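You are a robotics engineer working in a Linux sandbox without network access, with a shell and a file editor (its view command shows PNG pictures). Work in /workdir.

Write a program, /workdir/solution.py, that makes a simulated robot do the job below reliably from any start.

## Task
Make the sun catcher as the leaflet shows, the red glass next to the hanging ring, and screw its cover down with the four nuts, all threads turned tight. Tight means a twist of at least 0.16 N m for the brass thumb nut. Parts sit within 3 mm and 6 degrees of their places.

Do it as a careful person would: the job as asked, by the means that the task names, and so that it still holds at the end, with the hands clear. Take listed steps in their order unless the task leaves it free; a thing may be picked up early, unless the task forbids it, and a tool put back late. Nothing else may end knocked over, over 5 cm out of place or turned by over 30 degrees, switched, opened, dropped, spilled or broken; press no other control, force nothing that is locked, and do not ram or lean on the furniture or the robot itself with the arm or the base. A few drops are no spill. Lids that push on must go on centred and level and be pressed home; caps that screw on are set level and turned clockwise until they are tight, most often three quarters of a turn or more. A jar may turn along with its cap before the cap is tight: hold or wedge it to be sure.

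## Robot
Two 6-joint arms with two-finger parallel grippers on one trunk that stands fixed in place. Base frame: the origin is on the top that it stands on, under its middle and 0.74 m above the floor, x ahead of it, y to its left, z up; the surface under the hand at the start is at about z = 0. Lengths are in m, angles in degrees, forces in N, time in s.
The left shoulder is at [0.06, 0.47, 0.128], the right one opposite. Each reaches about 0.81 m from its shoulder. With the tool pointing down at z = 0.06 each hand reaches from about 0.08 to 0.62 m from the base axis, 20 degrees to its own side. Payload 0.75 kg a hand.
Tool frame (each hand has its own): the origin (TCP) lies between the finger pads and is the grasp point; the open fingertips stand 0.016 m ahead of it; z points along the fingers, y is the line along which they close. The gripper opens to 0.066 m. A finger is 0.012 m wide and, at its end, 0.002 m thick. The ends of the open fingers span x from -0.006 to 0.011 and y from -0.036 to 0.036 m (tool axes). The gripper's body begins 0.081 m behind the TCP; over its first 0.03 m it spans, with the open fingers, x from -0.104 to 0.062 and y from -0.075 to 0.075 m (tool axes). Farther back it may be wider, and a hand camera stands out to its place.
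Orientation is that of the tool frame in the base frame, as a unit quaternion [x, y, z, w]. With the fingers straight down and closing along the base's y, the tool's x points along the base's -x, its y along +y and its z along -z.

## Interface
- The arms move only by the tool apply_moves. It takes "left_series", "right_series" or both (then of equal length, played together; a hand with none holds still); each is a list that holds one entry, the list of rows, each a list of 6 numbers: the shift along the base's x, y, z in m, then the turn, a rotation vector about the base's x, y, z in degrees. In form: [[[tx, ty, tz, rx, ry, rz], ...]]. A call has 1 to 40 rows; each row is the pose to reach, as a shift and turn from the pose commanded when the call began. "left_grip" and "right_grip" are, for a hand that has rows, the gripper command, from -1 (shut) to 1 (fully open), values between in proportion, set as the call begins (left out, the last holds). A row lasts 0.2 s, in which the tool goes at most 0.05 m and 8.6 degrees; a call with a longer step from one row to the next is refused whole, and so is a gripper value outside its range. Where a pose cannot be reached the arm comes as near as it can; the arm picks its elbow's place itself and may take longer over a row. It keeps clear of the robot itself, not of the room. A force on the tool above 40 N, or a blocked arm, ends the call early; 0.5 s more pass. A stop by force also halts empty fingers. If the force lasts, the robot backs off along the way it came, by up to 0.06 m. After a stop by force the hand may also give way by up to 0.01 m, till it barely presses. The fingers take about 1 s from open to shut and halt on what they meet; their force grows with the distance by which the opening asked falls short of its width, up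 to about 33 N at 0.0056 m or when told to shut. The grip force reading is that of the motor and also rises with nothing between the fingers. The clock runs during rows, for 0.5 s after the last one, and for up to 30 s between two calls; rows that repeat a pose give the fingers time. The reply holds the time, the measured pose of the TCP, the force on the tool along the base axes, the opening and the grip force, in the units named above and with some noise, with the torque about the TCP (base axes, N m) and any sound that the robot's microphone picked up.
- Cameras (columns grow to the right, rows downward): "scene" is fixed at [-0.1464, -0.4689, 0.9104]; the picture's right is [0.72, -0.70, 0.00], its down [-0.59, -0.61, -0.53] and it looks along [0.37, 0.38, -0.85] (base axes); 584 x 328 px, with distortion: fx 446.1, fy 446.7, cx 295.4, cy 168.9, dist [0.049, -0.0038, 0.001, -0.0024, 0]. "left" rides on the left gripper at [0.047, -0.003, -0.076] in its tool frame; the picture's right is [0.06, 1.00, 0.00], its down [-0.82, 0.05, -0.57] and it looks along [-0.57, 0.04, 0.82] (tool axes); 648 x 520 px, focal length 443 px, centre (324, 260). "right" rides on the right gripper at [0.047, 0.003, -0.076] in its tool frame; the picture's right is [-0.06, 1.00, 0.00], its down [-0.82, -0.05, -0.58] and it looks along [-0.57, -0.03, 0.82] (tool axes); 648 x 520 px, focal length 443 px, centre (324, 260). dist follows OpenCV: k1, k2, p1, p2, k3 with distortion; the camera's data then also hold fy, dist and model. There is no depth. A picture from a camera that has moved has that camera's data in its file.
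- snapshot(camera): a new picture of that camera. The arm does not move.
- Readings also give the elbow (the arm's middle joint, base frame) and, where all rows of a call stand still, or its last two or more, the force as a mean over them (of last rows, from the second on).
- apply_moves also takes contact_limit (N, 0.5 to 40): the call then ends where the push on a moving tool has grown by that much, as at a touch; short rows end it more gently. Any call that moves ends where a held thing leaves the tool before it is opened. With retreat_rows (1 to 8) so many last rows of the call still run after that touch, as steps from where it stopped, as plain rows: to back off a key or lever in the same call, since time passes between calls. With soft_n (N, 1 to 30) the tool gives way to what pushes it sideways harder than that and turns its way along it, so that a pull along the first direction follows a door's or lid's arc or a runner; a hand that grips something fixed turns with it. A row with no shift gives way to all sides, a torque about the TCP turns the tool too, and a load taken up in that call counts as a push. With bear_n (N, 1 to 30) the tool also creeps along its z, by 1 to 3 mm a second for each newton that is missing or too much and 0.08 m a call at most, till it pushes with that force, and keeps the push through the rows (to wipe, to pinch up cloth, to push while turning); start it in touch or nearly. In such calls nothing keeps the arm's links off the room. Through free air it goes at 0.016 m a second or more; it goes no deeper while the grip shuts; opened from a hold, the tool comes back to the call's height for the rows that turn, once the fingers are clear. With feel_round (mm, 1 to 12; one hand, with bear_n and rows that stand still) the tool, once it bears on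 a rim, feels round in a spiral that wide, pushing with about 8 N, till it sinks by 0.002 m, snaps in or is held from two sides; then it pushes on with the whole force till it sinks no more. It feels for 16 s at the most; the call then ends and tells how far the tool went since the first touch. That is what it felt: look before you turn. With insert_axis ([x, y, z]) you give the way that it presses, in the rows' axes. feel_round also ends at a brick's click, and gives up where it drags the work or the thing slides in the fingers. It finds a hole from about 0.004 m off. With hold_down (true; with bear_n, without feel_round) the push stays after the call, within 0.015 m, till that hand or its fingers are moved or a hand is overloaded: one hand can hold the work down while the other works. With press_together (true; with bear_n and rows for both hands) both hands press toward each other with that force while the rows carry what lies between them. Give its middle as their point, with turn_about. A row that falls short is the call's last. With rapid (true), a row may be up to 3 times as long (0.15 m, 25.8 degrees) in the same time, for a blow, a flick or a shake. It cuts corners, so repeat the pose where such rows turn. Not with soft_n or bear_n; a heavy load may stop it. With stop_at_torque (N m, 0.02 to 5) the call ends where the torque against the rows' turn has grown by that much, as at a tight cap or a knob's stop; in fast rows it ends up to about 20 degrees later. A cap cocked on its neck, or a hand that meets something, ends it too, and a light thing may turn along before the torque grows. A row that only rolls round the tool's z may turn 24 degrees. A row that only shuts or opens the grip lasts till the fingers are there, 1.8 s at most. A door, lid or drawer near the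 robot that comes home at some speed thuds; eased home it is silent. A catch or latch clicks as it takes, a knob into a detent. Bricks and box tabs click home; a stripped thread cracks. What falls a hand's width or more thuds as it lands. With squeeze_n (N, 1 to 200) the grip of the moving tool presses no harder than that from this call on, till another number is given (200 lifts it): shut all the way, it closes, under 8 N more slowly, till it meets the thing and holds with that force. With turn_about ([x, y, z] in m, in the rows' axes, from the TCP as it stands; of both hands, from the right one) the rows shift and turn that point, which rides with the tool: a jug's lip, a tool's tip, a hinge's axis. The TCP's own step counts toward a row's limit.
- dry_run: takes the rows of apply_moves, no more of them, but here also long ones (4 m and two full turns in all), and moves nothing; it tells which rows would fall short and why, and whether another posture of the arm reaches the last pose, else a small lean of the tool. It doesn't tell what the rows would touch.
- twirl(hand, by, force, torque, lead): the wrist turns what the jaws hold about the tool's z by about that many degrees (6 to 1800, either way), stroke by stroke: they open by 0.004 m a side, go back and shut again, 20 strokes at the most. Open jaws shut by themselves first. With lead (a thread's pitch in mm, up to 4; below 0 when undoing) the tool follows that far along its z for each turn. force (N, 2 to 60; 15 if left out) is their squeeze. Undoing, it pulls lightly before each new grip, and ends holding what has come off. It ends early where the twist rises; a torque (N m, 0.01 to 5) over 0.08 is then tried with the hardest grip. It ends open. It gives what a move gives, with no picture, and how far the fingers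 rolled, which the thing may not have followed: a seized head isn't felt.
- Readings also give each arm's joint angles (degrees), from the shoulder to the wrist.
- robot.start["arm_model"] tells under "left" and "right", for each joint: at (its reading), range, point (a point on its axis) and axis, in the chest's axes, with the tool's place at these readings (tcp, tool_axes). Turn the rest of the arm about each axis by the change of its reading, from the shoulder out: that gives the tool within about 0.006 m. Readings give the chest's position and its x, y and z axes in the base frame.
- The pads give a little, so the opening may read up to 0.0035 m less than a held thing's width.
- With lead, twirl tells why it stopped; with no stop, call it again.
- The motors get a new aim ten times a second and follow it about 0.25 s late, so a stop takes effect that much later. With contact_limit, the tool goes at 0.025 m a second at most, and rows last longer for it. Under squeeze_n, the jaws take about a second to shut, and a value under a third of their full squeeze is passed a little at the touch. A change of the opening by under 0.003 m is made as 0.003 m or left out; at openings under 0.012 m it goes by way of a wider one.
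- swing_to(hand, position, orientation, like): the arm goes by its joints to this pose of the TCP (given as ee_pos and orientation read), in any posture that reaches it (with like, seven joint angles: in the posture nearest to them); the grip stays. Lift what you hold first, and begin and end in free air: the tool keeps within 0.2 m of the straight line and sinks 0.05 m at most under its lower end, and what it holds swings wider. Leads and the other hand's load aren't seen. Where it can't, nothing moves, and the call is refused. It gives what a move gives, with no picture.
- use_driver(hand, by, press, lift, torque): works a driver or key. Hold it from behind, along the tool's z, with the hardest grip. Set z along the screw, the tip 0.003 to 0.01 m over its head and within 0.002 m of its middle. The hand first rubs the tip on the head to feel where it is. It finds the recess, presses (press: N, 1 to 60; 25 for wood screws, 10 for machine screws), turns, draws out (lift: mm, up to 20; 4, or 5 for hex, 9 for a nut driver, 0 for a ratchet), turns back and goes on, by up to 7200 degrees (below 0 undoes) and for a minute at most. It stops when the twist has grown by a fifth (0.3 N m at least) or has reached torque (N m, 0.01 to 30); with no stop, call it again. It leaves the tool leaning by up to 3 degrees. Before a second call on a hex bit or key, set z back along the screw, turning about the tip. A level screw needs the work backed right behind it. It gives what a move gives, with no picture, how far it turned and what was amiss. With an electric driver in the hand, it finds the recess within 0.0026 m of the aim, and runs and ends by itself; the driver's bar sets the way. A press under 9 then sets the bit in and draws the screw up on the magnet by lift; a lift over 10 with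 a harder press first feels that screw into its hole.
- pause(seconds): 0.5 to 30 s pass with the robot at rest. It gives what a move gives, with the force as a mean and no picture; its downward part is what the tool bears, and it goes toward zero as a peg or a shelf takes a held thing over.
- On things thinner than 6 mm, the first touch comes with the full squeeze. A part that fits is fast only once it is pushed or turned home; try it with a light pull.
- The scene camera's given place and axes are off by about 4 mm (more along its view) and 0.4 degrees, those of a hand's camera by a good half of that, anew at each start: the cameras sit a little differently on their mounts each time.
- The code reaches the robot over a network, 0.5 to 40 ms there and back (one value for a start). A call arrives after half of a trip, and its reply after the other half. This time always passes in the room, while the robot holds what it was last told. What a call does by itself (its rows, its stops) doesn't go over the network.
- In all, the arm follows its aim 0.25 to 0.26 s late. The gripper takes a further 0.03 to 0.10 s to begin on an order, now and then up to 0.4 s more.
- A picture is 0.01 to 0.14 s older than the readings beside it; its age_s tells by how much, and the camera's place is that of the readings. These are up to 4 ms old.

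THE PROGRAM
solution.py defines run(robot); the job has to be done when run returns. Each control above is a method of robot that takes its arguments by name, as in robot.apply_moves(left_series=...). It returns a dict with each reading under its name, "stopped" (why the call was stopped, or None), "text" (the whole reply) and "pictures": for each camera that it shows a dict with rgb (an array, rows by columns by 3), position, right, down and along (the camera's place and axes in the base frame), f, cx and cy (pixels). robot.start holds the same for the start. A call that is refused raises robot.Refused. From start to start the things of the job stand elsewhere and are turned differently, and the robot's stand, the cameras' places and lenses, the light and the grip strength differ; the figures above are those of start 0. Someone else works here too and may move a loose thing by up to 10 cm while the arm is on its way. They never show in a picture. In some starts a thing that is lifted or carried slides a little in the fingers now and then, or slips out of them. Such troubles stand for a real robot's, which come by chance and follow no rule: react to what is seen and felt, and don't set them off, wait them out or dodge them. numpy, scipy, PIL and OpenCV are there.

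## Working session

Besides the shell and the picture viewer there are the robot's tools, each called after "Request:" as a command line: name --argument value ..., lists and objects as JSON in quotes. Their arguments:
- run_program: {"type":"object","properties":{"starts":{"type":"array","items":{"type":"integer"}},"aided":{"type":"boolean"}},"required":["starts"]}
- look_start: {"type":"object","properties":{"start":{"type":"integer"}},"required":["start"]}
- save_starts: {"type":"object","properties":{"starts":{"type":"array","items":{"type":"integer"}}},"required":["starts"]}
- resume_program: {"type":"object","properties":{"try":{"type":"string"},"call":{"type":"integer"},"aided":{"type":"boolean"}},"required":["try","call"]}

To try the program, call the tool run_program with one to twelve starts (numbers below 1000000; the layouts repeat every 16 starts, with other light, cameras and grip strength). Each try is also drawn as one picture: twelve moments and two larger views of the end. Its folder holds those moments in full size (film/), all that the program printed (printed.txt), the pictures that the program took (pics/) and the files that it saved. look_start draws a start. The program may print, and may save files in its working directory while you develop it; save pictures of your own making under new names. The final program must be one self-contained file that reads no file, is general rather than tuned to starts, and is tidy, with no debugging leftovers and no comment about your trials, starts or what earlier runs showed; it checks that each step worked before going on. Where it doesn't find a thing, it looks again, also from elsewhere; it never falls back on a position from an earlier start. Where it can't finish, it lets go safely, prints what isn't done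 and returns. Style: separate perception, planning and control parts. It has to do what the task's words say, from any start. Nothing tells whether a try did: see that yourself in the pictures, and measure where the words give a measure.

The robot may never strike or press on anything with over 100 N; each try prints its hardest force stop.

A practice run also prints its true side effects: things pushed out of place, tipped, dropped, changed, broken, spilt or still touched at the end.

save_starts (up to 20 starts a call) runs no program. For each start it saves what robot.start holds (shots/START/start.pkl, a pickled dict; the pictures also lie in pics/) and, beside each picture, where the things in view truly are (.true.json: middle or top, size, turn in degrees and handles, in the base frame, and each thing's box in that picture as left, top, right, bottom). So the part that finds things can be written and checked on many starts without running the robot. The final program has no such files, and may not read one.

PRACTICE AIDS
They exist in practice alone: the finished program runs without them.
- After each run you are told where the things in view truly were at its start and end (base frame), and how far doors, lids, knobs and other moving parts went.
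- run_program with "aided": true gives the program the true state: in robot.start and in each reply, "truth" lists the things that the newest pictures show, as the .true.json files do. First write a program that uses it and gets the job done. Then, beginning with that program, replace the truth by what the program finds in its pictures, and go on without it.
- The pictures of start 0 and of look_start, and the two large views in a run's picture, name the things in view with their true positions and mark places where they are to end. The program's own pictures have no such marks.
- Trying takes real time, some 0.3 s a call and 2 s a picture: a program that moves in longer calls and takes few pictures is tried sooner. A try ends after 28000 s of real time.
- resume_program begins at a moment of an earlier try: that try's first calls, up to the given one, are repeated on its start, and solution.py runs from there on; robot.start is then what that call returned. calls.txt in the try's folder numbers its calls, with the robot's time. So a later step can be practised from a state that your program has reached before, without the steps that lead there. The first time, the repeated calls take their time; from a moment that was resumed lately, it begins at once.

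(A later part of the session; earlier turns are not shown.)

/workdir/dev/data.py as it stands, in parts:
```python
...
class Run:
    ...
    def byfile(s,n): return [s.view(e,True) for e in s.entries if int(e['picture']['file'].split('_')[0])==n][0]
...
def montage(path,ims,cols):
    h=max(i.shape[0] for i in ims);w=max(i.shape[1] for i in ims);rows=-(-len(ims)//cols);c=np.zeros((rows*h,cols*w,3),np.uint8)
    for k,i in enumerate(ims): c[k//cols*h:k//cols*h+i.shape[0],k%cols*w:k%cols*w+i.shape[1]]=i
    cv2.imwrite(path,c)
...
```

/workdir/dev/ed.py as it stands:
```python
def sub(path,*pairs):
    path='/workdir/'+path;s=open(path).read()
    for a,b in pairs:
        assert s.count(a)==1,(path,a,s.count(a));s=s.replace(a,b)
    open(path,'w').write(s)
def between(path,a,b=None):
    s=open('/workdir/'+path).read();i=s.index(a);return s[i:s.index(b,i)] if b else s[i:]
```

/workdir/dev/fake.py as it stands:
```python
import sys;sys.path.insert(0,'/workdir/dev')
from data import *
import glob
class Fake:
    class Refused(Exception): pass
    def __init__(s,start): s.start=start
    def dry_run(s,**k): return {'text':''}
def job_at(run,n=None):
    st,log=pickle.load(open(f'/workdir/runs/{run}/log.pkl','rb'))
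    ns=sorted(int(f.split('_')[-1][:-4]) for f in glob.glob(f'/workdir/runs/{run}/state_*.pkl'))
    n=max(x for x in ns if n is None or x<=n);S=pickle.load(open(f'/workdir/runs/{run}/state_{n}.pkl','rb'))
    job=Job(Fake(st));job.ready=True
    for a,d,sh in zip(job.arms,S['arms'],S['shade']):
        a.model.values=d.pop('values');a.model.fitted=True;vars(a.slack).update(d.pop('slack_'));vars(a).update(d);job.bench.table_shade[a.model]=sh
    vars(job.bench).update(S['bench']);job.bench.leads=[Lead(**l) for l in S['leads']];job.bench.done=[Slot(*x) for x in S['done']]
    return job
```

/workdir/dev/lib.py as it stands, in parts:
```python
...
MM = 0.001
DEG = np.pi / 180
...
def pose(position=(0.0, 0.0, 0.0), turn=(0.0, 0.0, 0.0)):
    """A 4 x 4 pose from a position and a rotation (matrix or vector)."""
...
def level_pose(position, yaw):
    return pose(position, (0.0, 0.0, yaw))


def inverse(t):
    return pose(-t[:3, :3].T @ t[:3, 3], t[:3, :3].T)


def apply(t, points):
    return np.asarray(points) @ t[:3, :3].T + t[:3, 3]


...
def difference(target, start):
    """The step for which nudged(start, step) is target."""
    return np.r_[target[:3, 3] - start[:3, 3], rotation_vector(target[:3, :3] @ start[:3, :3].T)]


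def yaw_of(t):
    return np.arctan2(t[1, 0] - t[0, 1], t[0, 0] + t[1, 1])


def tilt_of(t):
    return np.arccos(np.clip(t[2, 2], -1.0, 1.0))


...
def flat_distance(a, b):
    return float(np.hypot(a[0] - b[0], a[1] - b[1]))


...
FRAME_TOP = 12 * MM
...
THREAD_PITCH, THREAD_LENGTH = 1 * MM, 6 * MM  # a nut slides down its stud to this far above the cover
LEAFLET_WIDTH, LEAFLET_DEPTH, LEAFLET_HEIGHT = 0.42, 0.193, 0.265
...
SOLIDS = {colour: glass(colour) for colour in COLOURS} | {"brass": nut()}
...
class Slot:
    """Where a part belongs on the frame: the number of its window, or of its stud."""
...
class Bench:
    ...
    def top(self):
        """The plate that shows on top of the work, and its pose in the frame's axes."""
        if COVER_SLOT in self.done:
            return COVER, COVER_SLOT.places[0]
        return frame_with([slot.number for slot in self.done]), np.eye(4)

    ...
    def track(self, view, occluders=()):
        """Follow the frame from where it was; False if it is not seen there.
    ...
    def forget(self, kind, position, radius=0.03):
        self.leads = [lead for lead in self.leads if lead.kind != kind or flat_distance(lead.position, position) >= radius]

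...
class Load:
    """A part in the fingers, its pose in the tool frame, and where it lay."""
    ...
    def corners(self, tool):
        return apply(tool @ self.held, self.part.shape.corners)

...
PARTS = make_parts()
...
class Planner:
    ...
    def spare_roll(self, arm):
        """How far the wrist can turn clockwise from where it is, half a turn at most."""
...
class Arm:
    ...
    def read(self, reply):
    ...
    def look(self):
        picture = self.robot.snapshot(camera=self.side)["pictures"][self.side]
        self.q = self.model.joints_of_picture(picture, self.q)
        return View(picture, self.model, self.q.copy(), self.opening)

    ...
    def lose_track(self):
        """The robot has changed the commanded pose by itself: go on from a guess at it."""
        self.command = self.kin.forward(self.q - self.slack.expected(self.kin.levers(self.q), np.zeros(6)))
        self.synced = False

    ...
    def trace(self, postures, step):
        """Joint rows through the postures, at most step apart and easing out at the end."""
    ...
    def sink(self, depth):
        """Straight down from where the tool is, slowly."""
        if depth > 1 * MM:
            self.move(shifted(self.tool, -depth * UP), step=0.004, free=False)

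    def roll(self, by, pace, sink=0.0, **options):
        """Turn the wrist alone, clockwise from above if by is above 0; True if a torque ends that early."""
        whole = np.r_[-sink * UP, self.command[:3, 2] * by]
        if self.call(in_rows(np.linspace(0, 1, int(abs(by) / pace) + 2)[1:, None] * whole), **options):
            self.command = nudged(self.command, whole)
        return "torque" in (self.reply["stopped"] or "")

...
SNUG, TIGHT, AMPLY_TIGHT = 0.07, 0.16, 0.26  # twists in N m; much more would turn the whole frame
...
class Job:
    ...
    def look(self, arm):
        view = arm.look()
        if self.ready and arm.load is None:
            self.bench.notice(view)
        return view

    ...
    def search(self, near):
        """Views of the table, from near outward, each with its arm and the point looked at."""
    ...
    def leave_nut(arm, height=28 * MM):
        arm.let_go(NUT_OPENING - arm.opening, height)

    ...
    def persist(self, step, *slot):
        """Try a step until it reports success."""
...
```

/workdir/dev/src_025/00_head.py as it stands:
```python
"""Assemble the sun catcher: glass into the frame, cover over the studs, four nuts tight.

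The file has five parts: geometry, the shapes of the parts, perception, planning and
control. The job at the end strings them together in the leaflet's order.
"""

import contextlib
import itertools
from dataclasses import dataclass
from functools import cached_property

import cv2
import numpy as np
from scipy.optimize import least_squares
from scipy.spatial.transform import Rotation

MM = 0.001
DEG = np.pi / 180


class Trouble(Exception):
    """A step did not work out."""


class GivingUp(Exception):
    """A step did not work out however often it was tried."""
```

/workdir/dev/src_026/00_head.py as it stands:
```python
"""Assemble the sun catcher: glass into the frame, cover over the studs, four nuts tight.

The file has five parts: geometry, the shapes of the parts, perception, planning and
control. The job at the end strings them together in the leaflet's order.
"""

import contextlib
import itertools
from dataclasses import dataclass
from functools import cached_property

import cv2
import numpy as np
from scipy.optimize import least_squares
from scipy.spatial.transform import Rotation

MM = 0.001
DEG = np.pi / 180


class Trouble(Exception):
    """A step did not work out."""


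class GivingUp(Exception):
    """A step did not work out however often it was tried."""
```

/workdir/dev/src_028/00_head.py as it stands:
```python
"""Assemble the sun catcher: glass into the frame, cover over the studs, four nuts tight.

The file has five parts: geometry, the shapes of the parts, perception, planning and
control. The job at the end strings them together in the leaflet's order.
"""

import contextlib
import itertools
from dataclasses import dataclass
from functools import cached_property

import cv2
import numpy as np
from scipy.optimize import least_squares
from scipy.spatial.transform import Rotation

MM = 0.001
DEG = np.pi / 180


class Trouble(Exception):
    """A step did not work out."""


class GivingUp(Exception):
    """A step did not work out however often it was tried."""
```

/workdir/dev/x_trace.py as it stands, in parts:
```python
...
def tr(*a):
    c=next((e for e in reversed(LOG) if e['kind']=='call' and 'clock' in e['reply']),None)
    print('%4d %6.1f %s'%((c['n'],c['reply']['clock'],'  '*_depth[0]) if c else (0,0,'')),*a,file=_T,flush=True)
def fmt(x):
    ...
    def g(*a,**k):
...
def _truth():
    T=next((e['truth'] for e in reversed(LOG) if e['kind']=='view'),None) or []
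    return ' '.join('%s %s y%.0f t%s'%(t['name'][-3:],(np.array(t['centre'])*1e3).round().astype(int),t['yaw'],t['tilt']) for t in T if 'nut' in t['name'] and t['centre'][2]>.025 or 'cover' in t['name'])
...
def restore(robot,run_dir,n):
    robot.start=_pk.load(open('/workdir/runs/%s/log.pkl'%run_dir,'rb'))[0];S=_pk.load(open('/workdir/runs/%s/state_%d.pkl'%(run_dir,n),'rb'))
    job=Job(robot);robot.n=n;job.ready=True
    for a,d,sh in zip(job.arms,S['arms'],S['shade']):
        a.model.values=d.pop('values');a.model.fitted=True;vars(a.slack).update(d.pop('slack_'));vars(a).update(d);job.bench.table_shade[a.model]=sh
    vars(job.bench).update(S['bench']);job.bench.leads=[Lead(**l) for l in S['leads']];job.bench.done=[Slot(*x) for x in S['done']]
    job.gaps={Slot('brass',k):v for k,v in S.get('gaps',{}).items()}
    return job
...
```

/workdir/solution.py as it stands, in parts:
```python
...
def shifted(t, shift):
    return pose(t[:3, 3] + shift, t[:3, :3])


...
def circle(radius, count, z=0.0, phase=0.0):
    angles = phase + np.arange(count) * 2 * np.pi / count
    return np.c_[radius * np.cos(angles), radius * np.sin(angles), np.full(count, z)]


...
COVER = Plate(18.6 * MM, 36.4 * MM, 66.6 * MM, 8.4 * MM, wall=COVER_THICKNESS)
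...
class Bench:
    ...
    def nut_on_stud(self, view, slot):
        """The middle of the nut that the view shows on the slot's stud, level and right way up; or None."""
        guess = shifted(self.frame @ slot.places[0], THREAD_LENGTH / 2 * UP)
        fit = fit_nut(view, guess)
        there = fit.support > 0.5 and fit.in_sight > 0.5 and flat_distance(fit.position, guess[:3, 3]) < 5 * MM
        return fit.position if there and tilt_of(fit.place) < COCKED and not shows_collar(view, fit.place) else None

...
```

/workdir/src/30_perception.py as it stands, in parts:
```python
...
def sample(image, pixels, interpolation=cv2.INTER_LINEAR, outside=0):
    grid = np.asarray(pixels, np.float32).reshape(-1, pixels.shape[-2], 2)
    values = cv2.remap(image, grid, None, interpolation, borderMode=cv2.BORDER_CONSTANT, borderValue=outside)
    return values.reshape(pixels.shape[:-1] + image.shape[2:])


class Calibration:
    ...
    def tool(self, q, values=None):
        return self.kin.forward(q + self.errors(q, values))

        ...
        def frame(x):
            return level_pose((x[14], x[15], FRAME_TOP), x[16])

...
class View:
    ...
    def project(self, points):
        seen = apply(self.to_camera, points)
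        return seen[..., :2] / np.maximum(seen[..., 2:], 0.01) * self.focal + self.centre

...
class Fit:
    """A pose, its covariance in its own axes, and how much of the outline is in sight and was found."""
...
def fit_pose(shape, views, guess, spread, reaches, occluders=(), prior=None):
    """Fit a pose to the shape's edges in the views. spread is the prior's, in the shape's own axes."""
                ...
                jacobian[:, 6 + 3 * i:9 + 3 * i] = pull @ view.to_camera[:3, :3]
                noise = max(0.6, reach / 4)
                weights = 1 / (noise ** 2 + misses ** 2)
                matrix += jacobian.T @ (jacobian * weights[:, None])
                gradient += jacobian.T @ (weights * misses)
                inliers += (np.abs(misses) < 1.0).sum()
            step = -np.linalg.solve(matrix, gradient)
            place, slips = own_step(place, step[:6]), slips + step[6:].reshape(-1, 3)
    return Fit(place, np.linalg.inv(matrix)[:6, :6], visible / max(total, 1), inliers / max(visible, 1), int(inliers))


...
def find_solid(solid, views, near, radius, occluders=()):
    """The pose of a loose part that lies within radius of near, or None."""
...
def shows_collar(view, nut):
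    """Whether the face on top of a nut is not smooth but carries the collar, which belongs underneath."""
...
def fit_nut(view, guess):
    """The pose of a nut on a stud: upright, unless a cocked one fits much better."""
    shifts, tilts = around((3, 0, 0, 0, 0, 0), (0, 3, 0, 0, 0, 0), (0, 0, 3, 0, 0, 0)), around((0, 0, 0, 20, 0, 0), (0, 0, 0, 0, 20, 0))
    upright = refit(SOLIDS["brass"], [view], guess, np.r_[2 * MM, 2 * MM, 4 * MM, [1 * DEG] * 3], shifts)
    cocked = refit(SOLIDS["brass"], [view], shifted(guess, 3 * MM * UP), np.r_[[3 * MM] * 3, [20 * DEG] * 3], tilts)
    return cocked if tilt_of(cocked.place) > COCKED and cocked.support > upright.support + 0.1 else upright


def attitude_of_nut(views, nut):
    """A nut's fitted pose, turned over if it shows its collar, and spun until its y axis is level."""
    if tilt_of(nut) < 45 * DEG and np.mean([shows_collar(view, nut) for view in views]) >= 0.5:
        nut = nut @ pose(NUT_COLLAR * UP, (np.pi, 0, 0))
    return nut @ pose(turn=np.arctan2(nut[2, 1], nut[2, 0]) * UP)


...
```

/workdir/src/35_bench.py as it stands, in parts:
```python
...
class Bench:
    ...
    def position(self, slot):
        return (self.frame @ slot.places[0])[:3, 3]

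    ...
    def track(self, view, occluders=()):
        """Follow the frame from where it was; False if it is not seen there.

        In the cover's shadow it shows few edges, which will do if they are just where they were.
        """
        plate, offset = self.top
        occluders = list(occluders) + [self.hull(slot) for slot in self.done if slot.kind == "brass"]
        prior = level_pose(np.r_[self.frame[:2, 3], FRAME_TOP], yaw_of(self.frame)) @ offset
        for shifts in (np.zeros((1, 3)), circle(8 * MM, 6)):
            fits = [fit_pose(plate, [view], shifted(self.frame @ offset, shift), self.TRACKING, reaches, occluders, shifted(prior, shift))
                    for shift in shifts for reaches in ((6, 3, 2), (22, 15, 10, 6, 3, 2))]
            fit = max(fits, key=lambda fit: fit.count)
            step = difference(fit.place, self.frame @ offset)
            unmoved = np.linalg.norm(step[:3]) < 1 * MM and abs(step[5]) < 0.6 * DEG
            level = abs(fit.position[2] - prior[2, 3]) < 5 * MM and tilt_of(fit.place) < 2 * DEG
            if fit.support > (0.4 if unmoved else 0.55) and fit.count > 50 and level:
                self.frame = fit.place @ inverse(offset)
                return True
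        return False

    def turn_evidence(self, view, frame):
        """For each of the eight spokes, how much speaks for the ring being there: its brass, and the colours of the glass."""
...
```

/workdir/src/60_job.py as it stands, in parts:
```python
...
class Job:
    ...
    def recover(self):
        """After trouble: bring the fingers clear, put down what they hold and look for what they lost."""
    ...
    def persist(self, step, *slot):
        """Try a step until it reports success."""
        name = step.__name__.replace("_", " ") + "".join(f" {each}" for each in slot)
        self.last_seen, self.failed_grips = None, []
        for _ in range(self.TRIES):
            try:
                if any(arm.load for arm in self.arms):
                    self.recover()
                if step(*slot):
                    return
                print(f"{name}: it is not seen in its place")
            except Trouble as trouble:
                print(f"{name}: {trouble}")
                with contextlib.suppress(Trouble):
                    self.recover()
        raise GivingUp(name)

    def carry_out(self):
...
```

View /workdir/dev/a.png

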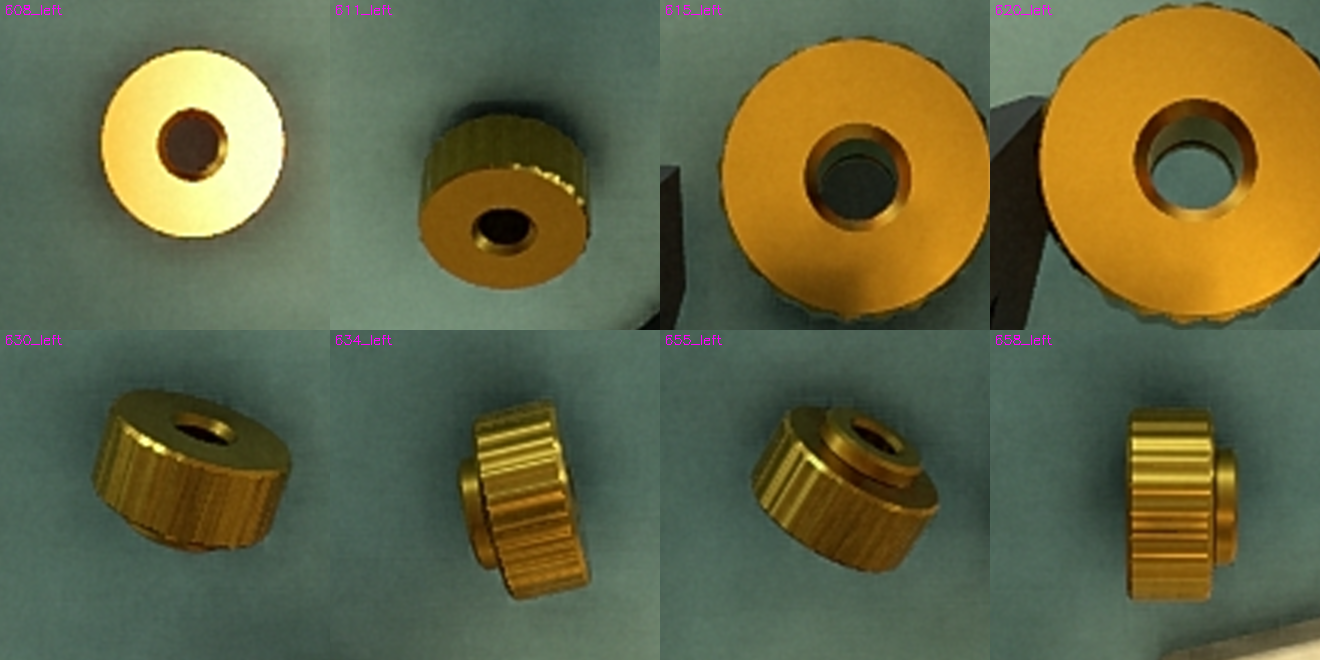

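```bash
cd /workdir; python - <<'E'
import sys;sys.path.insert(0,'dev')
from ed import *
print(between('src/30_perception.py','def shows_collar','COCKED ='))
E
cat dev/x_res.py; cat dev/harness.py; cat dev/build.py; sed -n '738,748p' runs/028_start49/calls.txt | cut -c1-150
cat > /tmp/e.py <<'E'
import sys,re,glob;sys.path.insert(0,'/workdir/dev')
from fake import *
out=[]
for name in sorted(x.split('/')[-1] for x in glob.glob('/workdir/runs/028_*')+glob.glob('/workdir/runs/026_*')+glob.glob('/workdir/runs/024_*')):
    L=open(f'/workdir/runs/{name}/trace.txt').read().split('\n');r=None
    for i,l in enumerate(L):
        if 'attitude_of_nut' not in l: continue
        j=max(k for k in range(i) if 'find_solid' in L[k]);ns=[int(x) for x in re.findall(r'#(\d+)',L[j])]
        m=re.search(r'fit\(\[(-?\d+) (-?\d+) (-?\d+) y(-?\d+) t(\d+)',L[j])
        if int(m[5])>45: continue
        r=r or Run(name);V=[r.byfile(n) for n in ns];p=np.array([float(m[k]) for k in(1,2,3)])*MM
        fit=find_solid(SOLIDS['brass'],V,p,0.03)
        if fit is None: continue
        T=[t for v in V for t in v.entry['truth'] or [] if 'nut' in t['name'] and flat_distance(t['centre'],p)<.02]
        S=[fit_pose(SOLIDS['brass'],[v],fit.place,np.r_[[1*MM]*3,[1*DEG]*3],(3,2)).support for v in V]
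        out.append((name,ns,T[0]['tilt'] if T else -1,np.round(S,2),[bool(shows_collar(v,fit.place)) for v in V]))
print(len(out),np.percentile(np.concatenate([o[3] for o in out]),[0,1,5,50]))
for o in out:
    if o[2]>45 or any(o[4]) or min(o[3])<.6: print(*o)
E
python /tmp/e.py
```

```text
def shows_collar(view, nut):
    """Whether the face on top of a nut is not smooth but carries the collar, which belongs underneath."""
    top = fit_pose(SOLIDS["brass"], [view], nut, np.r_[[1 * MM] * 3, [1 * DEG] * 3], (3, 2)).place
    pixels = view.project(apply(top, np.stack([circle(r, 36, NUT_HEIGHT / 2) for r in np.arange(5.5, 9.6, 0.5) * MM])))
    free = ~sample(view.fingers, pixels, cv2.INTER_NEAREST, 1).any(axis=0)
    brightness = sample(view.rgb.mean(axis=2), pixels)[:, free]
    return free.sum() > 12 and np.median(np.abs(np.diff(brightness, 2, axis=0)).max(axis=0)) > 0.33 * (brightness.mean() + 5)



def experiment(robot):
    job=restore(robot,'019_start3',760)
    b=job.bench
    def nut(arm,s):
        arm.look();T=LOG[-1]['truth'];p=b.position(s)
        n=min((t for t in T if 'nut' in t['name']),key=lambda t:flat_distance(t['centre'],p));c=[t for t in T if 'cover' in t['name']][0]
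        return n['yaw'],'nut %s y%.0f cover y%.0f z%.0f tool-nut %s'%((np.array(n['centre'])*1e3).round(),n['yaw'],c['yaw'],c['centre'][2]*1e3,(apply(inverse(arm.tool),n['centre'])*1e3).round(0))
    def tw(arm): return arm.torque@arm.kin.forward(arm.q)[:3,2]*-1
    def go(s,snug):
        arm=job.planner.arm_for(b.position(s));job.give_way_to(arm)
        (low,high),route=job.planner.sweep(arm,b.position(s));arm.follow(route,opening=NUT_OPENING)
        for _ in range(4*snug):
            if job.stroke(arm,s,low,high-low,False)[1]: break
        return arm
    def regrip(arm,s,pad=3*MM):
        if not arm.synced: arm.sync()
        if arm.wrist>30*DEG: arm.roll(-60*DEG-arm.wrist,20*DEG)
        job.straddle(arm,s,pad);arm.grip(0.0);tr(' gripped',nut(arm,s)[1],'T %.2f'%tw(arm))
    plain=Arm.roll.__closure__
    def step(arm,by):
        whole=np.r_[0,0,0,arm.command[:3,2]*by*DEG];arm.call([np.r_[0,0,0,np.degrees(whole[3:])]]);arm.command=nudged(arm.command,whole)
    def fine(arm,s,by=3,n=9):
        regrip(arm,s);y0=nut(arm,s)[0];still=0
        for i in range(n):
            ts=[]
            for k in range(3): step(arm,by);ts.append(tw(arm))
            arm.call(np.zeros((1,6)));ts.append(tw(arm))
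            y,txt=nut(arm,s);tr('  fine w %.0f'%(arm.wrist/DEG),np.round(ts,2),txt,extra(arm.reply))
            still=still+1 if abs(wrap(y-y0,360))<3 else 0;y0=y
            if still>=2: break
        arm.grip(NUT_OPENING)
    def part(f):
        try: f()
        except Exception as e: tr('EXC',repr(e))
        for a in job.arms:
            if a.tool[2,3]<.07: a.grip(NUT_OPENING);a.rise(.04)
    A,C,B,D=NUT_SLOTS
    def p1(s):
        arm=go(s,1);fine(arm,s)
    def p2():
        arm=go(B,1)
        for th in (.10,.13,.16,.19,.22):
            regrip(arm,B);w=arm.wrist;arm.roll(40*DEG,2*DEG,stop_at_torque=th);tr(' th',th,'went %.0f'%((arm.wrist-w)/DEG));arm.grip(NUT_OPENING)
        tr(nut(arm,B)[1])
    def p3():
        arm=go(D,1);regrip(arm,D,1*MM)
        r=arm.read(robot.twirl(hand=arm.side,by=90,force=30,torque=.2,lead=1));arm.lose_track();tr('twirl',extra(r),'w %.0f'%(arm.wrist/DEG),nut(arm,D)[1])
        arm.grip(NUT_OPENING);fine(arm,D,n=5)
    def p4():
        arm=go(A,0);fine(arm,A,n=5);fine(arm,A,-2,5)
    for f in (lambda:p1(A),lambda:p1(C),p2,p3,p4): part(f)


# ---------------- dev harness
import pickle as _pk, time as _tm, os as _os, traceback as _tb
np.set_printoptions(linewidth=200, suppress=True, precision=2)
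LOG = []
class Logged:
    def __init__(s, robot):
        s._r = robot; s.start = robot.start; s.Refused = robot.Refused; s.n = 0; s.npic = 0
    def __getattr__(s, name):
        def f(**kw):
            o = getattr(s._r, name)(**kw)
            s.n += 1
            c = {k: v for k, v in o.items() if k != 'pictures'}
            c['pictures'] = {k: {a: b for a, b in p.items() if a != 'rgb'} for k, p in o.get('pictures', {}).items()}
            for k in c['pictures']:
                fs = sorted((x for x in _os.listdir('pics') if x.endswith(k + '.png')), key=lambda x: int(x.split('_')[0]))
                c['pictures'][k]['file'] = fs[-1] if fs else None
                o['pictures'][k]['file'] = c['pictures'][k]['file']
            LOG.append(dict(kind='call', name=name, args=kw, reply=c, n=s.n))
            return o
        return f
def note(kind, **kw): LOG.append(dict(kind=kind, **kw))
def extra(o): return [l for l in o['text'].split('\n') if not l.startswith(('left_', 'right_', 'chest', 'clock')) and 'joints allow' not in l]
_look = Arm.look
def _look2(self):
    v = _look(self)
    v.file = LOG[-1]['reply']['pictures'][self.side]['file']
    note('view', side=self.side, picture=LOG[-1]['reply']['pictures'][self.side], q=self.q.copy(), opening=self.opening, values=self.model.values.copy(), truth=LOG[-1]['reply'].get('truth'), tag=getattr(self, 'tag', ''))
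    return v
Arm.look = _look2
_learn = Slack.learn
def _learn2(self, levers, directions, rest):
    note('slack', id=id(self), levers=levers, directions=directions, rest=rest, expected=self.expected(levers, directions)); _learn(self, levers, directions, rest)
Slack.learn = _learn2
_plain_run = globals().get('run')
def run(robot):
    r = Logged(robot)
    try:
        (globals().get('experiment') or _plain_run)(r)
    except Exception:
        _tb.print_exc()
    finally:
        _pk.dump((r.start, LOG), open('log.pkl', 'wb'))
import sys,glob
s='\n\n'.join(open(f).read().rstrip('\n')+'\n' for f in sorted(glob.glob('/workdir/src/*.py')))
open('/workdir/dev/lib.py','w').write(s)
if len(sys.argv)>1:
    s+=open('/workdir/dev/harness.py').read()
    for f in sys.argv[1:]:
        if f!='-': s+='\n'+open(f).read()
compile(s,'solution.py','exec')
open('/workdir/solution.py','w').write(s)
738 974.9 s apply_moves
739 974.9 s snapshot
740 976.1 s apply_moves
741 979.6 s apply_moves
742 980.6 s apply_moves
743 989.7 s apply_moves
744 991.1 s apply_moves
745 992.4 s apply_moves
746 992.4 s snapshot
747 992.6 s dry_run
748 993.3 s swing_to
132 [0.24 0.3  0.84 0.92]
024_start12 [184, 188] 180 [0.86 0.84] [True, True]
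024_start12 [191, 194] 180 [0.88 0.83] [True, True]
024_start14 [104, 108] 0 [0.36 0.95] [False, False]
024_start2 [203, 207] -1 [0.88 0.85] [True, True]
024_start2 [210, 213] -1 [0.86 0.84] [True, True]
026_start30 [750, 753] 0 [0.25 0.92] [False, False]
028_start46 [608, 611] 0 [0.24 0.92] [True, False]
028_start46 [681, 684] -1 [0.45 0.42] [True, True]
028_start46 [704, 707] 180 [0.31 0.28] [True, True]
```

```bash
cd /workdir; python - <<'E'
import sys;sys.path.insert(0,'dev')
from ed import *
sub('src/30_perception.py',('for view in views]) >= 0.5:','for view in views]) > 0.5:'))
E
ls runs/028_start49/state_6*; cat > dev/x_cock.py <<'E'
def experiment(robot):
    now=robot.start;mode=open('/workdir/dev/mode').read().strip()
    job=restore(robot,'028_start49',STATE);robot.n=741
    log=_pk.load(open('/workdir/runs/028_start49/log.pkl','rb'))[1]
    for a in job.arms: a.read(now);a.lose_track()
    arm=job.arms[0];slot=Slot('brass',1)
    f=[e for e in log if e['kind']=='fit' and e['files'][0].startswith('793_')][0]
    v=[e for e in log if e['kind']=='view' and e['picture']['file'].startswith('793_')][0]
    arm.load=Load(PARTS['brass'],inverse(arm.model.tool(v['q']))@f['place'],pose((.229,-.028,.007)))
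    job.bench.forget('brass',np.array([.184,.274,0]))
    view=arm.look();job.bench.track(view,[arm.load.corners(arm.tool)])
    fit=fit_nut(view,arm.tool@arm.load.held);tr('in hand',fmt(fit),_truth())
    if mode=='old':
        arm.sink(0.0023);arm.roll(job.planner.spare_roll(arm),8*DEG,1.5*MM,stop_at_torque=SNUG);job.gaps[slot]=THREAD_LENGTH
        job.leave_nut(arm,35*MM);job.bench.done.append(slot)
    else:
        arm.load.held=inverse(arm.tool)@fit.place
    job.persist(job.put,slot);job.persist(job.run_down,slot);arm.look();tr(_truth())
E
S=$(ls runs/028_start49/state_6*.pkl | sed 's/.*state_//;s/.pkl//' | sort -n | tail -1); sed -i "s/STATE/$S/" dev/x_cock.py; echo old > dev/mode; python dev/build.py dev/x_trace.py dev/x_cock.py
```

```text
runs/028_start49/state_630.pkl
runs/028_start49/state_692.pkl
```

Request:
resume_program --try "028_start49" --call 741 --aided true

```text
start 49: the program ran to its end; ended at 1172 s after 99 calls; force stops 0; side effects: none; picture: runs/029_start49/film.png
truly, at the start (base frame, m): round pocket frame middle [0.355, 0.02, 0.02], turned 95.0 degrees; amber glass sun middle [0.337, -0.334, 0.017], turned -83.0 degrees; orange glass wedge middle [0.346, -0.163, 0.017], turned -34.0 degrees; red glass wedge middle [0.416, -0.359, 0.017], turned 152.0 degrees; red glass wedge middle [0.233, -0.233, 0.017], turned -114.0 degrees; orange glass wedge middle [0.45, -0.279, 0.017], turned 40.0 degrees; green glass wedge middle [0.148, -0.137, 0.009], turned 110.0 degrees; blue glass wedge middle [0.303, -0.255, 0.017], turned 75.0 degrees; blue glass wedge middle [0.11, -0.353, 0.009], turned 15.0 degrees; green glass wedge middle [0.428, -0.198, 0.017], turned -17.0 degrees; fretted cover middle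 [0.375, 0.262, 0.023], turned -86.0 degrees; brass thumb nut middle [0.08, 0.295, 0.007], turned 163.0 degrees; fretwork board middle [0.347, 0.26, 0.01], turned -86.0 degrees; slab glass board middle [0.341, -0.264, 0.004], turned -93.0 degrees; sun catcher leaflet middle [0.622, -0.07, 0.133], turned -94.0 degrees
truly, at the end (base frame, m): round pocket frame middle [0.35, 0.026, 0.02], turned 91.0 degrees; amber glass sun middle [0.36, 0.025, 0.012], turned -112.0 degrees; orange glass wedge middle [0.341, -0.023, 0.012], turned -112.0 degrees; red glass wedge middle [0.313, 0.044, 0.012], turned 158.0 degrees; red glass wedge middle [0.313, 0.005, 0.012], turned -157.0 degrees; orange glass wedge middle [0.34, 0.073, 0.012], turned 114.0 degrees; green glass wedge middle [0.379, 0.074, 0.012], turned 68.0 degrees; blue glass wedge middle [0.408, 0.006, 0.012], turned -22.0 degrees; blue glass wedge middle [0.407, 0.046, 0.012], turned 23.0 degrees; green glass wedge middle [0.38, -0.021, 0.012], turned -67.0 degrees; fretted cover middle [0.36, 0.026, 0.024], turned -89.0 degrees; brass thumb nut middle [0.08, 0.295, 0.007], turned 163.0 degrees; brass thumb nut middle [0.419, -0.032, 0.034], turned 170.0 degrees; brass thumb nut middle [0.302, -0.034, 0.034], turned -39.0 degrees; fretwork board middle [0.346, 0.262, 0.01], turned -87.0 degrees; sun catcher leaflet middle [0.622, -0.07, 0.133], turned -94.0 degrees
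put the nut on stud 2: it is not seen in its place
```

```bash
cd /workdir; grep -vE "settle|grip L|grip R" runs/029_start49/trace.txt | cut -c1-170 | head -64
```

```text
   0    0.0  track #797 True <-2.1 2.5 -0.3|0.1 -0.1 0.8>
   0    0.0  refit #797 -> <4.4 1.6 3.8|-0.4 -0.4 0.0> s0.38 v0.72 
   0    0.0  refit #797 -> <0.5 0.5 -3.1|12.6 -17.7 -3.3> s0.86 v0.71 
   0    0.0  in hand fit([430 -25 40 y-165 t21] s0.86 v0.71 n89) ver [365  26  24] y-87 t0 nut [428 -27  41] y-119 t22
 744  989.2  roll  -> 160 False q6 165 tw 0.13 gf 29  ver [365  26  24] y-87 t0 nut [428 -27  41] y-119 t22 
 746  991.9  confirm brass1 None
 749  999.1    track #805 True <2.3 1.9 0.5|0.1 0.1 1.1>
 749  999.1    refit #805 -> <1.3 2.5 4.5|-2.1 2.0 -0.0> s0.55 v1.00 
 749  999.1    refit #805 -> <0.3 1.5 0.4|-17.1 10.1 -11.5> s0.86 v1.00 
 749  999.1    sits #805 brass1 -> False 
 752 1002.5    refit #808 -> <0.9 2.1 3.6|-1.5 0.6 -0.1> s0.47 v1.00 
 752 1002.5    refit #808 -> <1.1 1.7 1.4|-20.1 7.5 -8.8> s0.85 v1.00 
 752 1002.5    sits #808 brass1 -> False 
 755 1007.7    refit #812 -> <2.4 1.0 1.5|-1.6 -1.2 0.0> s0.64 v1.00 
 755 1007.7    refit #812 -> <1.3 1.9 1.6|-18.6 8.3 7.9> s0.85 v1.00 
 755 1007.7    sits #812 brass1 -> False 
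 755 1007.7  = False 
 755 1007.7  start_nut brass1
 755 1007.7    seek brass1
 755 1007.7      examine R brass (433 -24 33)
 761 1014.4        find_solid #815 #818 -> fit([432 -26 41 y10 t22] s0.91 v1.00 n173) 
 761 1014.4        attitude_of_nut  -> [432 -26 41 y67 t22] 
 761 1014.4      = [432 -26 41 y67 t22] 
 761 1014.4    = R [432 -26 41 y67 t22] 
 761 1014.4    take R brass1 [432 -26 41 y67 t22]
 763 1016.0      grasp R -> w 22 pitch -22 lean 0 room 74 stretch 575 stops 1 
 765 1019.9      refit #822 -> <-0.5 0.2 0.6|3.2 -2.4 1.4> s0.87 v1.00 
 770 1024.6      refit #827 -> <0.4 0.6 0.2|0.5 2.5 -0.7> s0.88 v0.72 
 770 1024.6    bring R brass1 R
 773 1026.9      refit #830 -> <-0.1 0.0 0.1|-0.4 0.4 1.4> s0.87 v0.72 
 773 1026.9    = [-59 59 21 y-135 t0] 
 773 1026.9    enter R R [-59 59 21 y-135 t0] 0.013
 775 1027.9      refit #832 -> <-0.1 0.0 0.1|0.3 0.0 1.1> s0.89 v0.72 
 775 1027.9      offset R -> <-0.3 0.3 15.1|0.2 -0.2 1.4> 
 777 1029.2      offset R -> <-1.0 0.0 6.8|0.0 0.2 0.4> 
 777 1029.2      offset R -> <-1.0 0.0 6.8|0.0 0.2 0.4> 
 777 1029.2    refit #834 -> <0.1 -0.0 -0.0|-0.4 -1.2 0.2> s0.85 v0.73 
 777 1029.2    refit #834 -> <0.1 -0.0 -3.0|-0.5 -1.3 20.5> s0.82 v0.74 
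 777 1029.2    offset R -> <-0.7 0.3 7.1|0.1 0.1 0.4> 
 780 1038.3    roll  -> 160 False q6 165 tw 0.14 gf 29  ver [366  28  24] y-86 t0 nut [429 -26  39] y64 t0 
 782 1041.0  = R 
 782 1041.0  confirm brass1 R
 782 1041.0    refit #839 -> <-0.1 -1.2 3.6|-1.1 0.8 0.3> s0.92 v1.00 
 782 1041.0    refit #839 -> <-0.2 -1.5 1.3|0.6 -0.9 -11.6> s0.93 v1.00 
 782 1041.0    sits #839 brass1 -> True 
 782 1041.0  = True 
 782 1041.0  DONE brass1 state 783 [369 29 12 y-177 t0]
 782 1041.0  run_down brass1
 786 1045.9    roll  -> -330 False q6 -164 tw -0.10 gf 0   
 786 1045.9    refit #843 -> <0.2 -0.5 3.1|0.6 -0.4 -0.1> s0.94 v1.00 
 786 1045.9    refit #843 -> <0.3 -0.3 -0.1|1.6 -0.5 -0.5> s0.92 v1.00 
 791 1051.2    grip_nut  -> h 6.1 exp 5.6 frame [369 29 13 y-176 t0] 
 792 1061.5    roll  -> 330 False q6 165 tw 0.12 gf 29  ver [366  27  24] y-86 t0 nut [428 -27  39] y-96 t0 nut [311 -35  34] y-35 t0 
 796 1068.8    roll  -> -330 False q6 -164 tw -0.09 gf 0   
 796 1068.8    refit #854 -> <0.3 -0.4 2.1|1.1 -0.3 0.0> s0.90 v1.00 
 796 1068.8    refit #854 -> <0.5 -0.3 -1.7|-0.4 2.5 -2.4> s0.89 v1.00 
 800 1073.0    grip_nut  -> h 5.1 exp 4.6 frame [369 29 12 y-177 t0] 
 801 1084.0    roll  -> 330 False q6 165 tw 0.12 gf 29  ver [366  27  24] y-86 t0 nut [428 -27  38] y-66 t0 nut [310 -35  34] y-36 t0 
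 805 1091.1    roll  -> -330 False q6 -164 tw -0.06 gf 0   
 805 1091.1    refit #863 -> <0.0 -0.9 0.9|-0.7 1.7 -0.3> s0.90 v1.00 
 805 1091.1    refit #863 -> <-0.3 -0.8 -1.3|0.4 2.4 -3.6> s0.84 v1.00 
 808 1094.6    grip_nut  -> h 3.9 exp 3.7 frame [368 28 12 y-178 t0] 
 809 1104.3    roll  -> 330 False q6 165 tw 0.14 gf 28  ver [365  26  24] y-87 t0 nut [426 -29  37] y-36 t0 nut [309 -35  34] y-36 t0 
 813 1111.7    roll  -> -330 False q6 -164 tw -0.07 gf 0   
```

```bash
cd /workdir; python dev/build.py; cat > /tmp/f.py <<'E'
import sys,glob;sys.path.insert(0,'/workdir/dev')
from fake import *
n=0;worst=[]
for name in sys.argv[1:]:
    r=Run(name);byf={e['picture']['file']:e for e in r.entries}
    for f in r.log:
        if f['kind']!='fit' or f['shape']!=['brass'] or len(f['files'])!=1: continue
        e=byf[f['files'][0]];g=f['guess']
        if e['opening']>0.026 or not 0.044<g[2,3]<0.054 or tilt_of(g)>8*DEG: continue
        v=r.view(e,True);fit=fit_nut(v,f['place']);n+=1
        if tilt_of(fit.place)>8*DEG: print(name,v.file,tilt_of(fit.place)/DEG,fit.support)
print(n,'in-hand views')
E
R=($(ls runs | grep -E '^02[68]_')); python /tmp/f.py ${R[@]:0:12} & python /tmp/f.py ${R[@]:12}; wait
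cat > /tmp/g.py <<'E'
import sys,glob;sys.path.insert(0,'/workdir/dev')
from fake import *
seen={}
for p in sorted(glob.glob('/workdir/runs/028_*')+glob.glob('/workdir/runs/026_*')+glob.glob('/workdir/runs/025_*'),reverse=True):
    name=p.split('/')[-1];seen.setdefault(int(name.split('start')[1])%16,name)
ims=[]
for k,name in sorted(seen.items()):
    r=Run(name);job=job_at(name,200);Lf=job.bench.leaflet
    if Lf is None: print('none',name);continue
    u,w=np.meshgrid(np.linspace(.5,-.5,390)*LEAFLET_WIDTH,np.linspace(1,0,260))
    P=apply(Lf,np.stack([w*LEAFLET_DEPTH/2,u,w*LEAFLET_HEIGHT],-1));S=P[::20,::20].reshape(-1,3);best=None
    for e in r.entries[::2]:
        v=r.view(e,True);c=apply(v.to_camera,S);px=v.project(S)
        ok=(c[:,2]>.05)&(sample(v.fingers,px[None],cv2.INTER_NEAREST,1)[0]==0)&(apply(inverse(Lf),v.eye)[0]<-.05)
        if best is None or ok.mean()>best[0]: best=(ok.mean(),v)
    im=sample(best[1].rgb,best[1].project(P))[...,::-1].astype(np.uint8).copy();cv2.putText(im,'%d'%k,(4,20),0,.7,(255,0,255),2);ims.append(im)
print(sorted(seen));montage('/workdir/dev/a.png',ims,4)
E
python /tmp/g.py
```

```text
80 in-hand views
81 in-hand views
[0, 1, 2, 3, 4, 5, 6, 7, 8, 10, 11, 12, 13, 14, 15]
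```

View /workdir/dev/a.png

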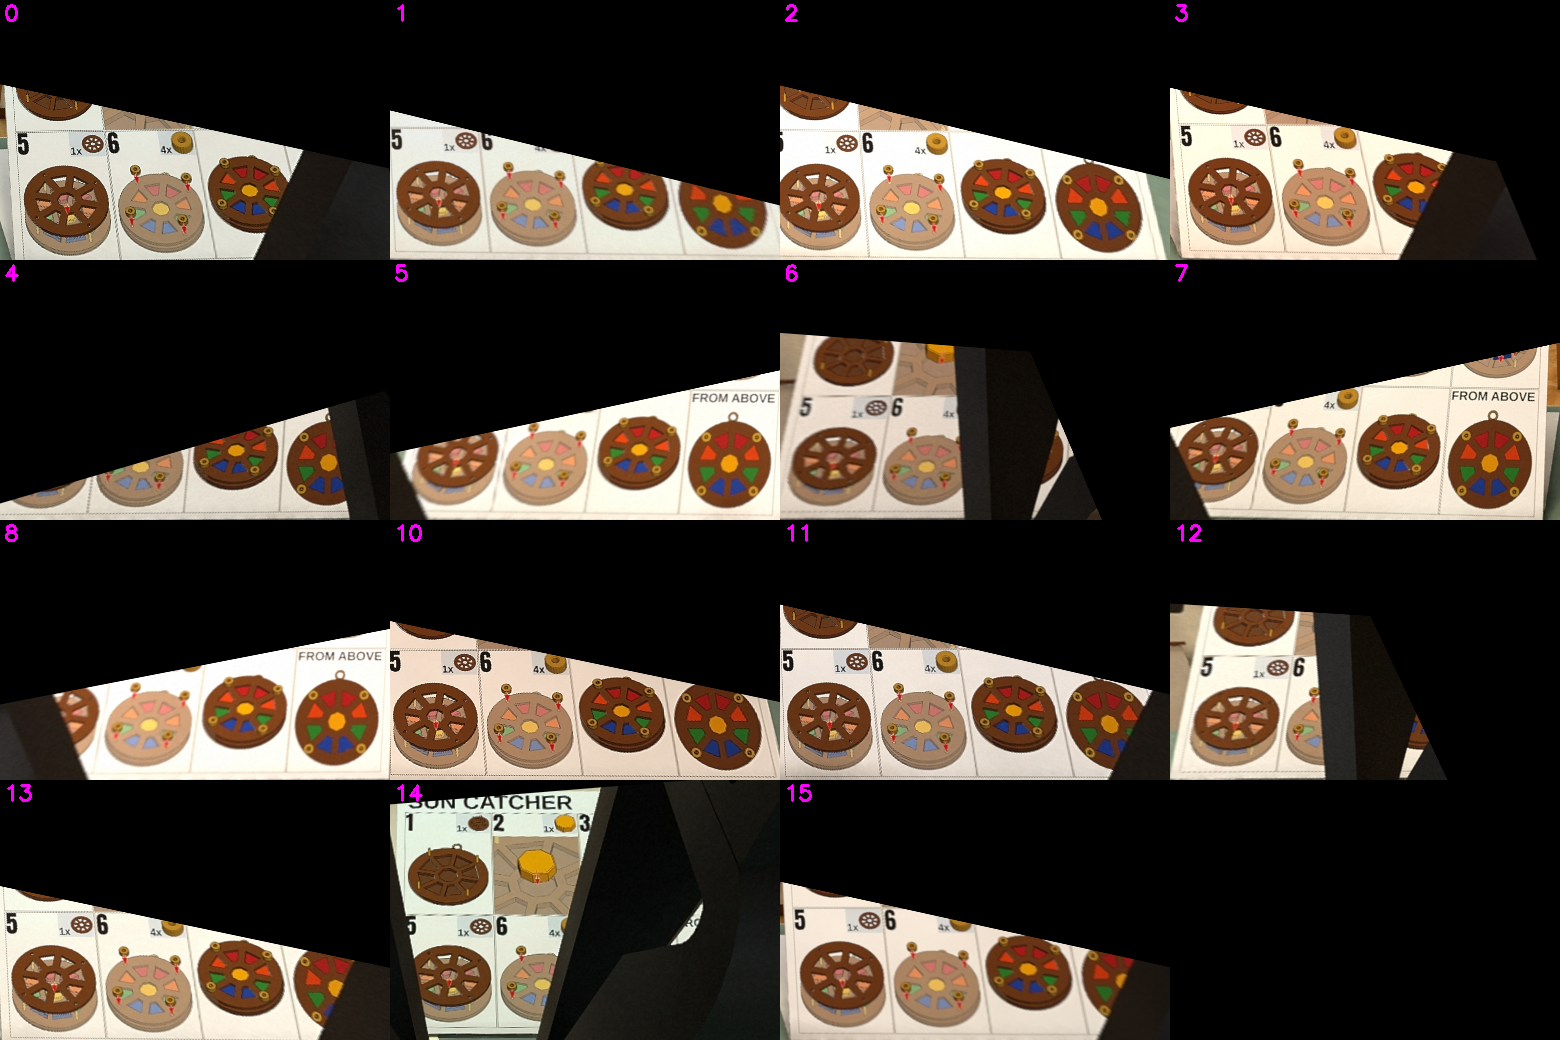

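```bash
cd /workdir; python - <<'E'
import sys;sys.path.insert(0,'dev')
from ed import *
sub('src/00_head.py',('''    """A step did not work out however often it was tried."""
''','''    """A step did not work out however often it was tried."""


SETBACKS = (Trouble, ValueError, cv2.error)  # a fit that breaks down is trouble like any other
'''))
sub('src/60_job.py',('''            except Trouble as trouble:
                print(f"{name}: {trouble}")
                with contextlib.suppress(Trouble):''','''            except SETBACKS as trouble:
                print(f"{name}: {trouble}")
                with contextlib.suppress(*SETBACKS):'''),
('''        with contextlib.suppress(Trouble):
            self.recover()
        for arm in self.arms:
            with contextlib.suppress(Trouble):''','''        with contextlib.suppress(*SETBACKS):
            self.recover()
        for arm in self.arms:
            with contextlib.suppress(*SETBACKS):'''))
E
python dev/build.py; python - <<'E'
import ast,re,collections
s=open('/workdir/solution.py').read();t=ast.parse(s)
defs=[n.name for n in ast.walk(t) if isinstance(n,(ast.FunctionDef,ast.ClassDef))]
defs+=[x.id for n in t.body if isinstance(n,ast.Assign) for tg in n.targets for x in ast.walk(tg) if isinstance(x,ast.Name)]
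defs+=[x.attr for x in ast.walk(t) if isinstance(x,ast.Attribute) and isinstance(x.ctx,ast.Store)]
c=collections.Counter(re.findall(r'\w+',s))
print('once only:',sorted({d for d in defs if c[d]<2}))
loads={x.attr for x in ast.walk(t) if isinstance(x,ast.Attribute) and isinstance(x.ctx,ast.Load)}
print('fields never read:',[n.target.id for k in t.body if isinstance(k,ast.ClassDef) for n in k.body if isinstance(n,ast.AnnAssign) and n.target.id not in loads])
print(len(s.split('\n')),'lines; longest',max(map(len,s.split('\n'))))
print([l for l in s.split('\n') if re.search(r'open\(|truth|pickle|imwrite|imread',l)])
print([l.strip()[:80] for l in s.split('\n') if 'print(' in l])
E
grep -n "covariance" solution.py | cut -c1-150
```

```text
once only: ['__str__']
fields never read: []
2330 lines; longest 138
[]
['print(f"{name}: it is not seen in its place")', 'print(f"{name}: {trouble}")', 'print("Not done: " + "; ".join(missing + loose) if missing or loose else "The su', 'print(f"Giving up at this step: {step}")']
621:    """A pose, its covariance in its own axes, and how much of the outline is in sight and was found."""
624:    covariance: np.ndarray
1447:        self.covariance = np.array([np.diag([0.2, 1.5, 0.1, 0.5]) ** 2 * DEG ** 2] * 6)
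1460:            self.covariance[j, 0, 0] += (0.2 * self.JITTER[j]) ** 2
1461:            spread = self.covariance[j] @ terms[j]
1464:            self.covariance[j] -= np.outer(gain, spread)
```

```bash
cd /workdir; python - <<'E'
import sys;sys.path.insert(0,'dev')
from ed import *
sub('src/30_perception.py',('A pose, its covariance in its own axes, and how much','A pose, and how much'),('    covariance: np.ndarray\n',''),('Fit(place, np.linalg.inv(matrix)[:6, :6], ','Fit(place, '))
E
python dev/build.py; grep -n "Fit(" solution.py; python - <<'E'
import sys;sys.path.insert(0,'/workdir/dev')
from fake import *
r=Run('028_start49');job=job_at('028_start49',760);v=r.byfile(804)
print(job.bench.track(v),job.bench.nut_on_stud(v,Slot('brass',1)))
r=Run('026_start35');job=job_at('026_start35',430)
for n in (482,484,522,524):
    v=r.byfile(n);f=[e for e in r.log if e['kind']=='fit' and e['files'][0]==v.file][0]
    print(n,job.bench.track(v,[apply(f['place'],COVER.corners)]))
E
cp solution.py dev/sol_030.py; md5sum solution.py
```

```text
676:    return Fit(place, visible / max(total, 1), inliers / max(visible, 1), int(inliers))
True None
482 True
484 True
522 True
524 False
92232a37137586cfe4d7031373347c28  solution.py
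```

```bash
cd /workdir; python - <<'E'
import sys;sys.path.insert(0,'/workdir/dev')
from fake import *
r=Run('026_start35');job=job_at('026_start35',430);b=job.bench
for n in (482,484,522,524):
    v=r.byfile(n);f=[e for e in r.log if e['kind']=='fit' and e['files'][0]==v.file][0];occ=[apply(f['place'],COVER.corners)]
    prior=level_pose(np.r_[b.frame[:2,3],FRAME_TOP],yaw_of(b.frame))
    for re_ in ((6,3,2),(22,15,10,6,3,2)):
        g=fit_pose(b.top[0],[v],b.frame,b.TRACKING,re_,occ,prior);print(n,'%.2f'%g.support,g.count,difference(g.place,b.frame)*U)
    b.track(v,occ)
E
```

```text
482 0.75 114 [ 0.11 -1.65 -0.45  0.07 -0.03  0.75]
482 0.74 113 [ 0.07 -1.67 -0.43  0.07 -0.03  0.76]
484 0.53 72 [-0.56 -0.41  0.19  0.04  0.1   0.42]
484 0.52 71 [-0.54 -0.38  0.18  0.05  0.1   0.43]
522 0.75 113 [ 0.68  0.16 -0.16 -0.02 -0.04 -0.37]
522 0.75 113 [ 0.65  0.14 -0.13 -0.03 -0.04 -0.37]
524 0.51 72 [-0.56 -0.31  0.29 -0.    0.02  0.75]
524 0.51 72 [-0.56 -0.31  0.29 -0.    0.02  0.75]
```

```bash
cd /workdir; python - <<'E'
import sys;sys.path.insert(0,'dev')
from ed import *
old=between('src/35_bench.py','            step = difference(fit.place, self.frame @ offset)','        return False\n\n    def turn_evidence')
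sub('src/35_bench.py',(old,'''            if fit.count > 50 and abs(fit.position[2] - prior[2, 3]) < 5 * MM and tilt_of(fit.place) < 2 * DEG:
                if fit.support > 0.55:
                    self.frame = fit.place @ inverse(offset)
                step = difference(fit.place, self.frame @ offset)
                if fit.support > 0.43 and np.linalg.norm(step[:3]) < 1.5 * MM and abs(step[5]) < 1.2 * DEG:
                    return True
'''))
E
python dev/build.py; python - <<'E'
import sys;sys.path.insert(0,'/workdir/dev')
from fake import *
r=Run('026_start35');job=job_at('026_start35',430);b=job.bench;wrong=0
for n in (482,484,522,524):
    v=r.byfile(n);f=[e for e in r.log if e['kind']=='fit' and e['files'][0]==v.file][0];occ=[apply(f['place'],COVER.corners)]
    print(n,b.track(v,occ));F=b.frame
    for s in np.r_[circle(.025,6),circle(.06,6)]:
        b.frame=shifted(F,s);wrong+=b.track(v,occ) and flat_distance(b.frame[:3,3],F[:3,3])>.004
    b.frame=F
print('moved frames taken for unmoved:',wrong)
E
cp solution.py dev/sol_030.py; md5sum solution.py
```

```text
482 True
484 True
522 True
524 True
moved frames taken for unmoved: 0
7a4933ad19540e931c86e38b10122d6f  solution.py
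```

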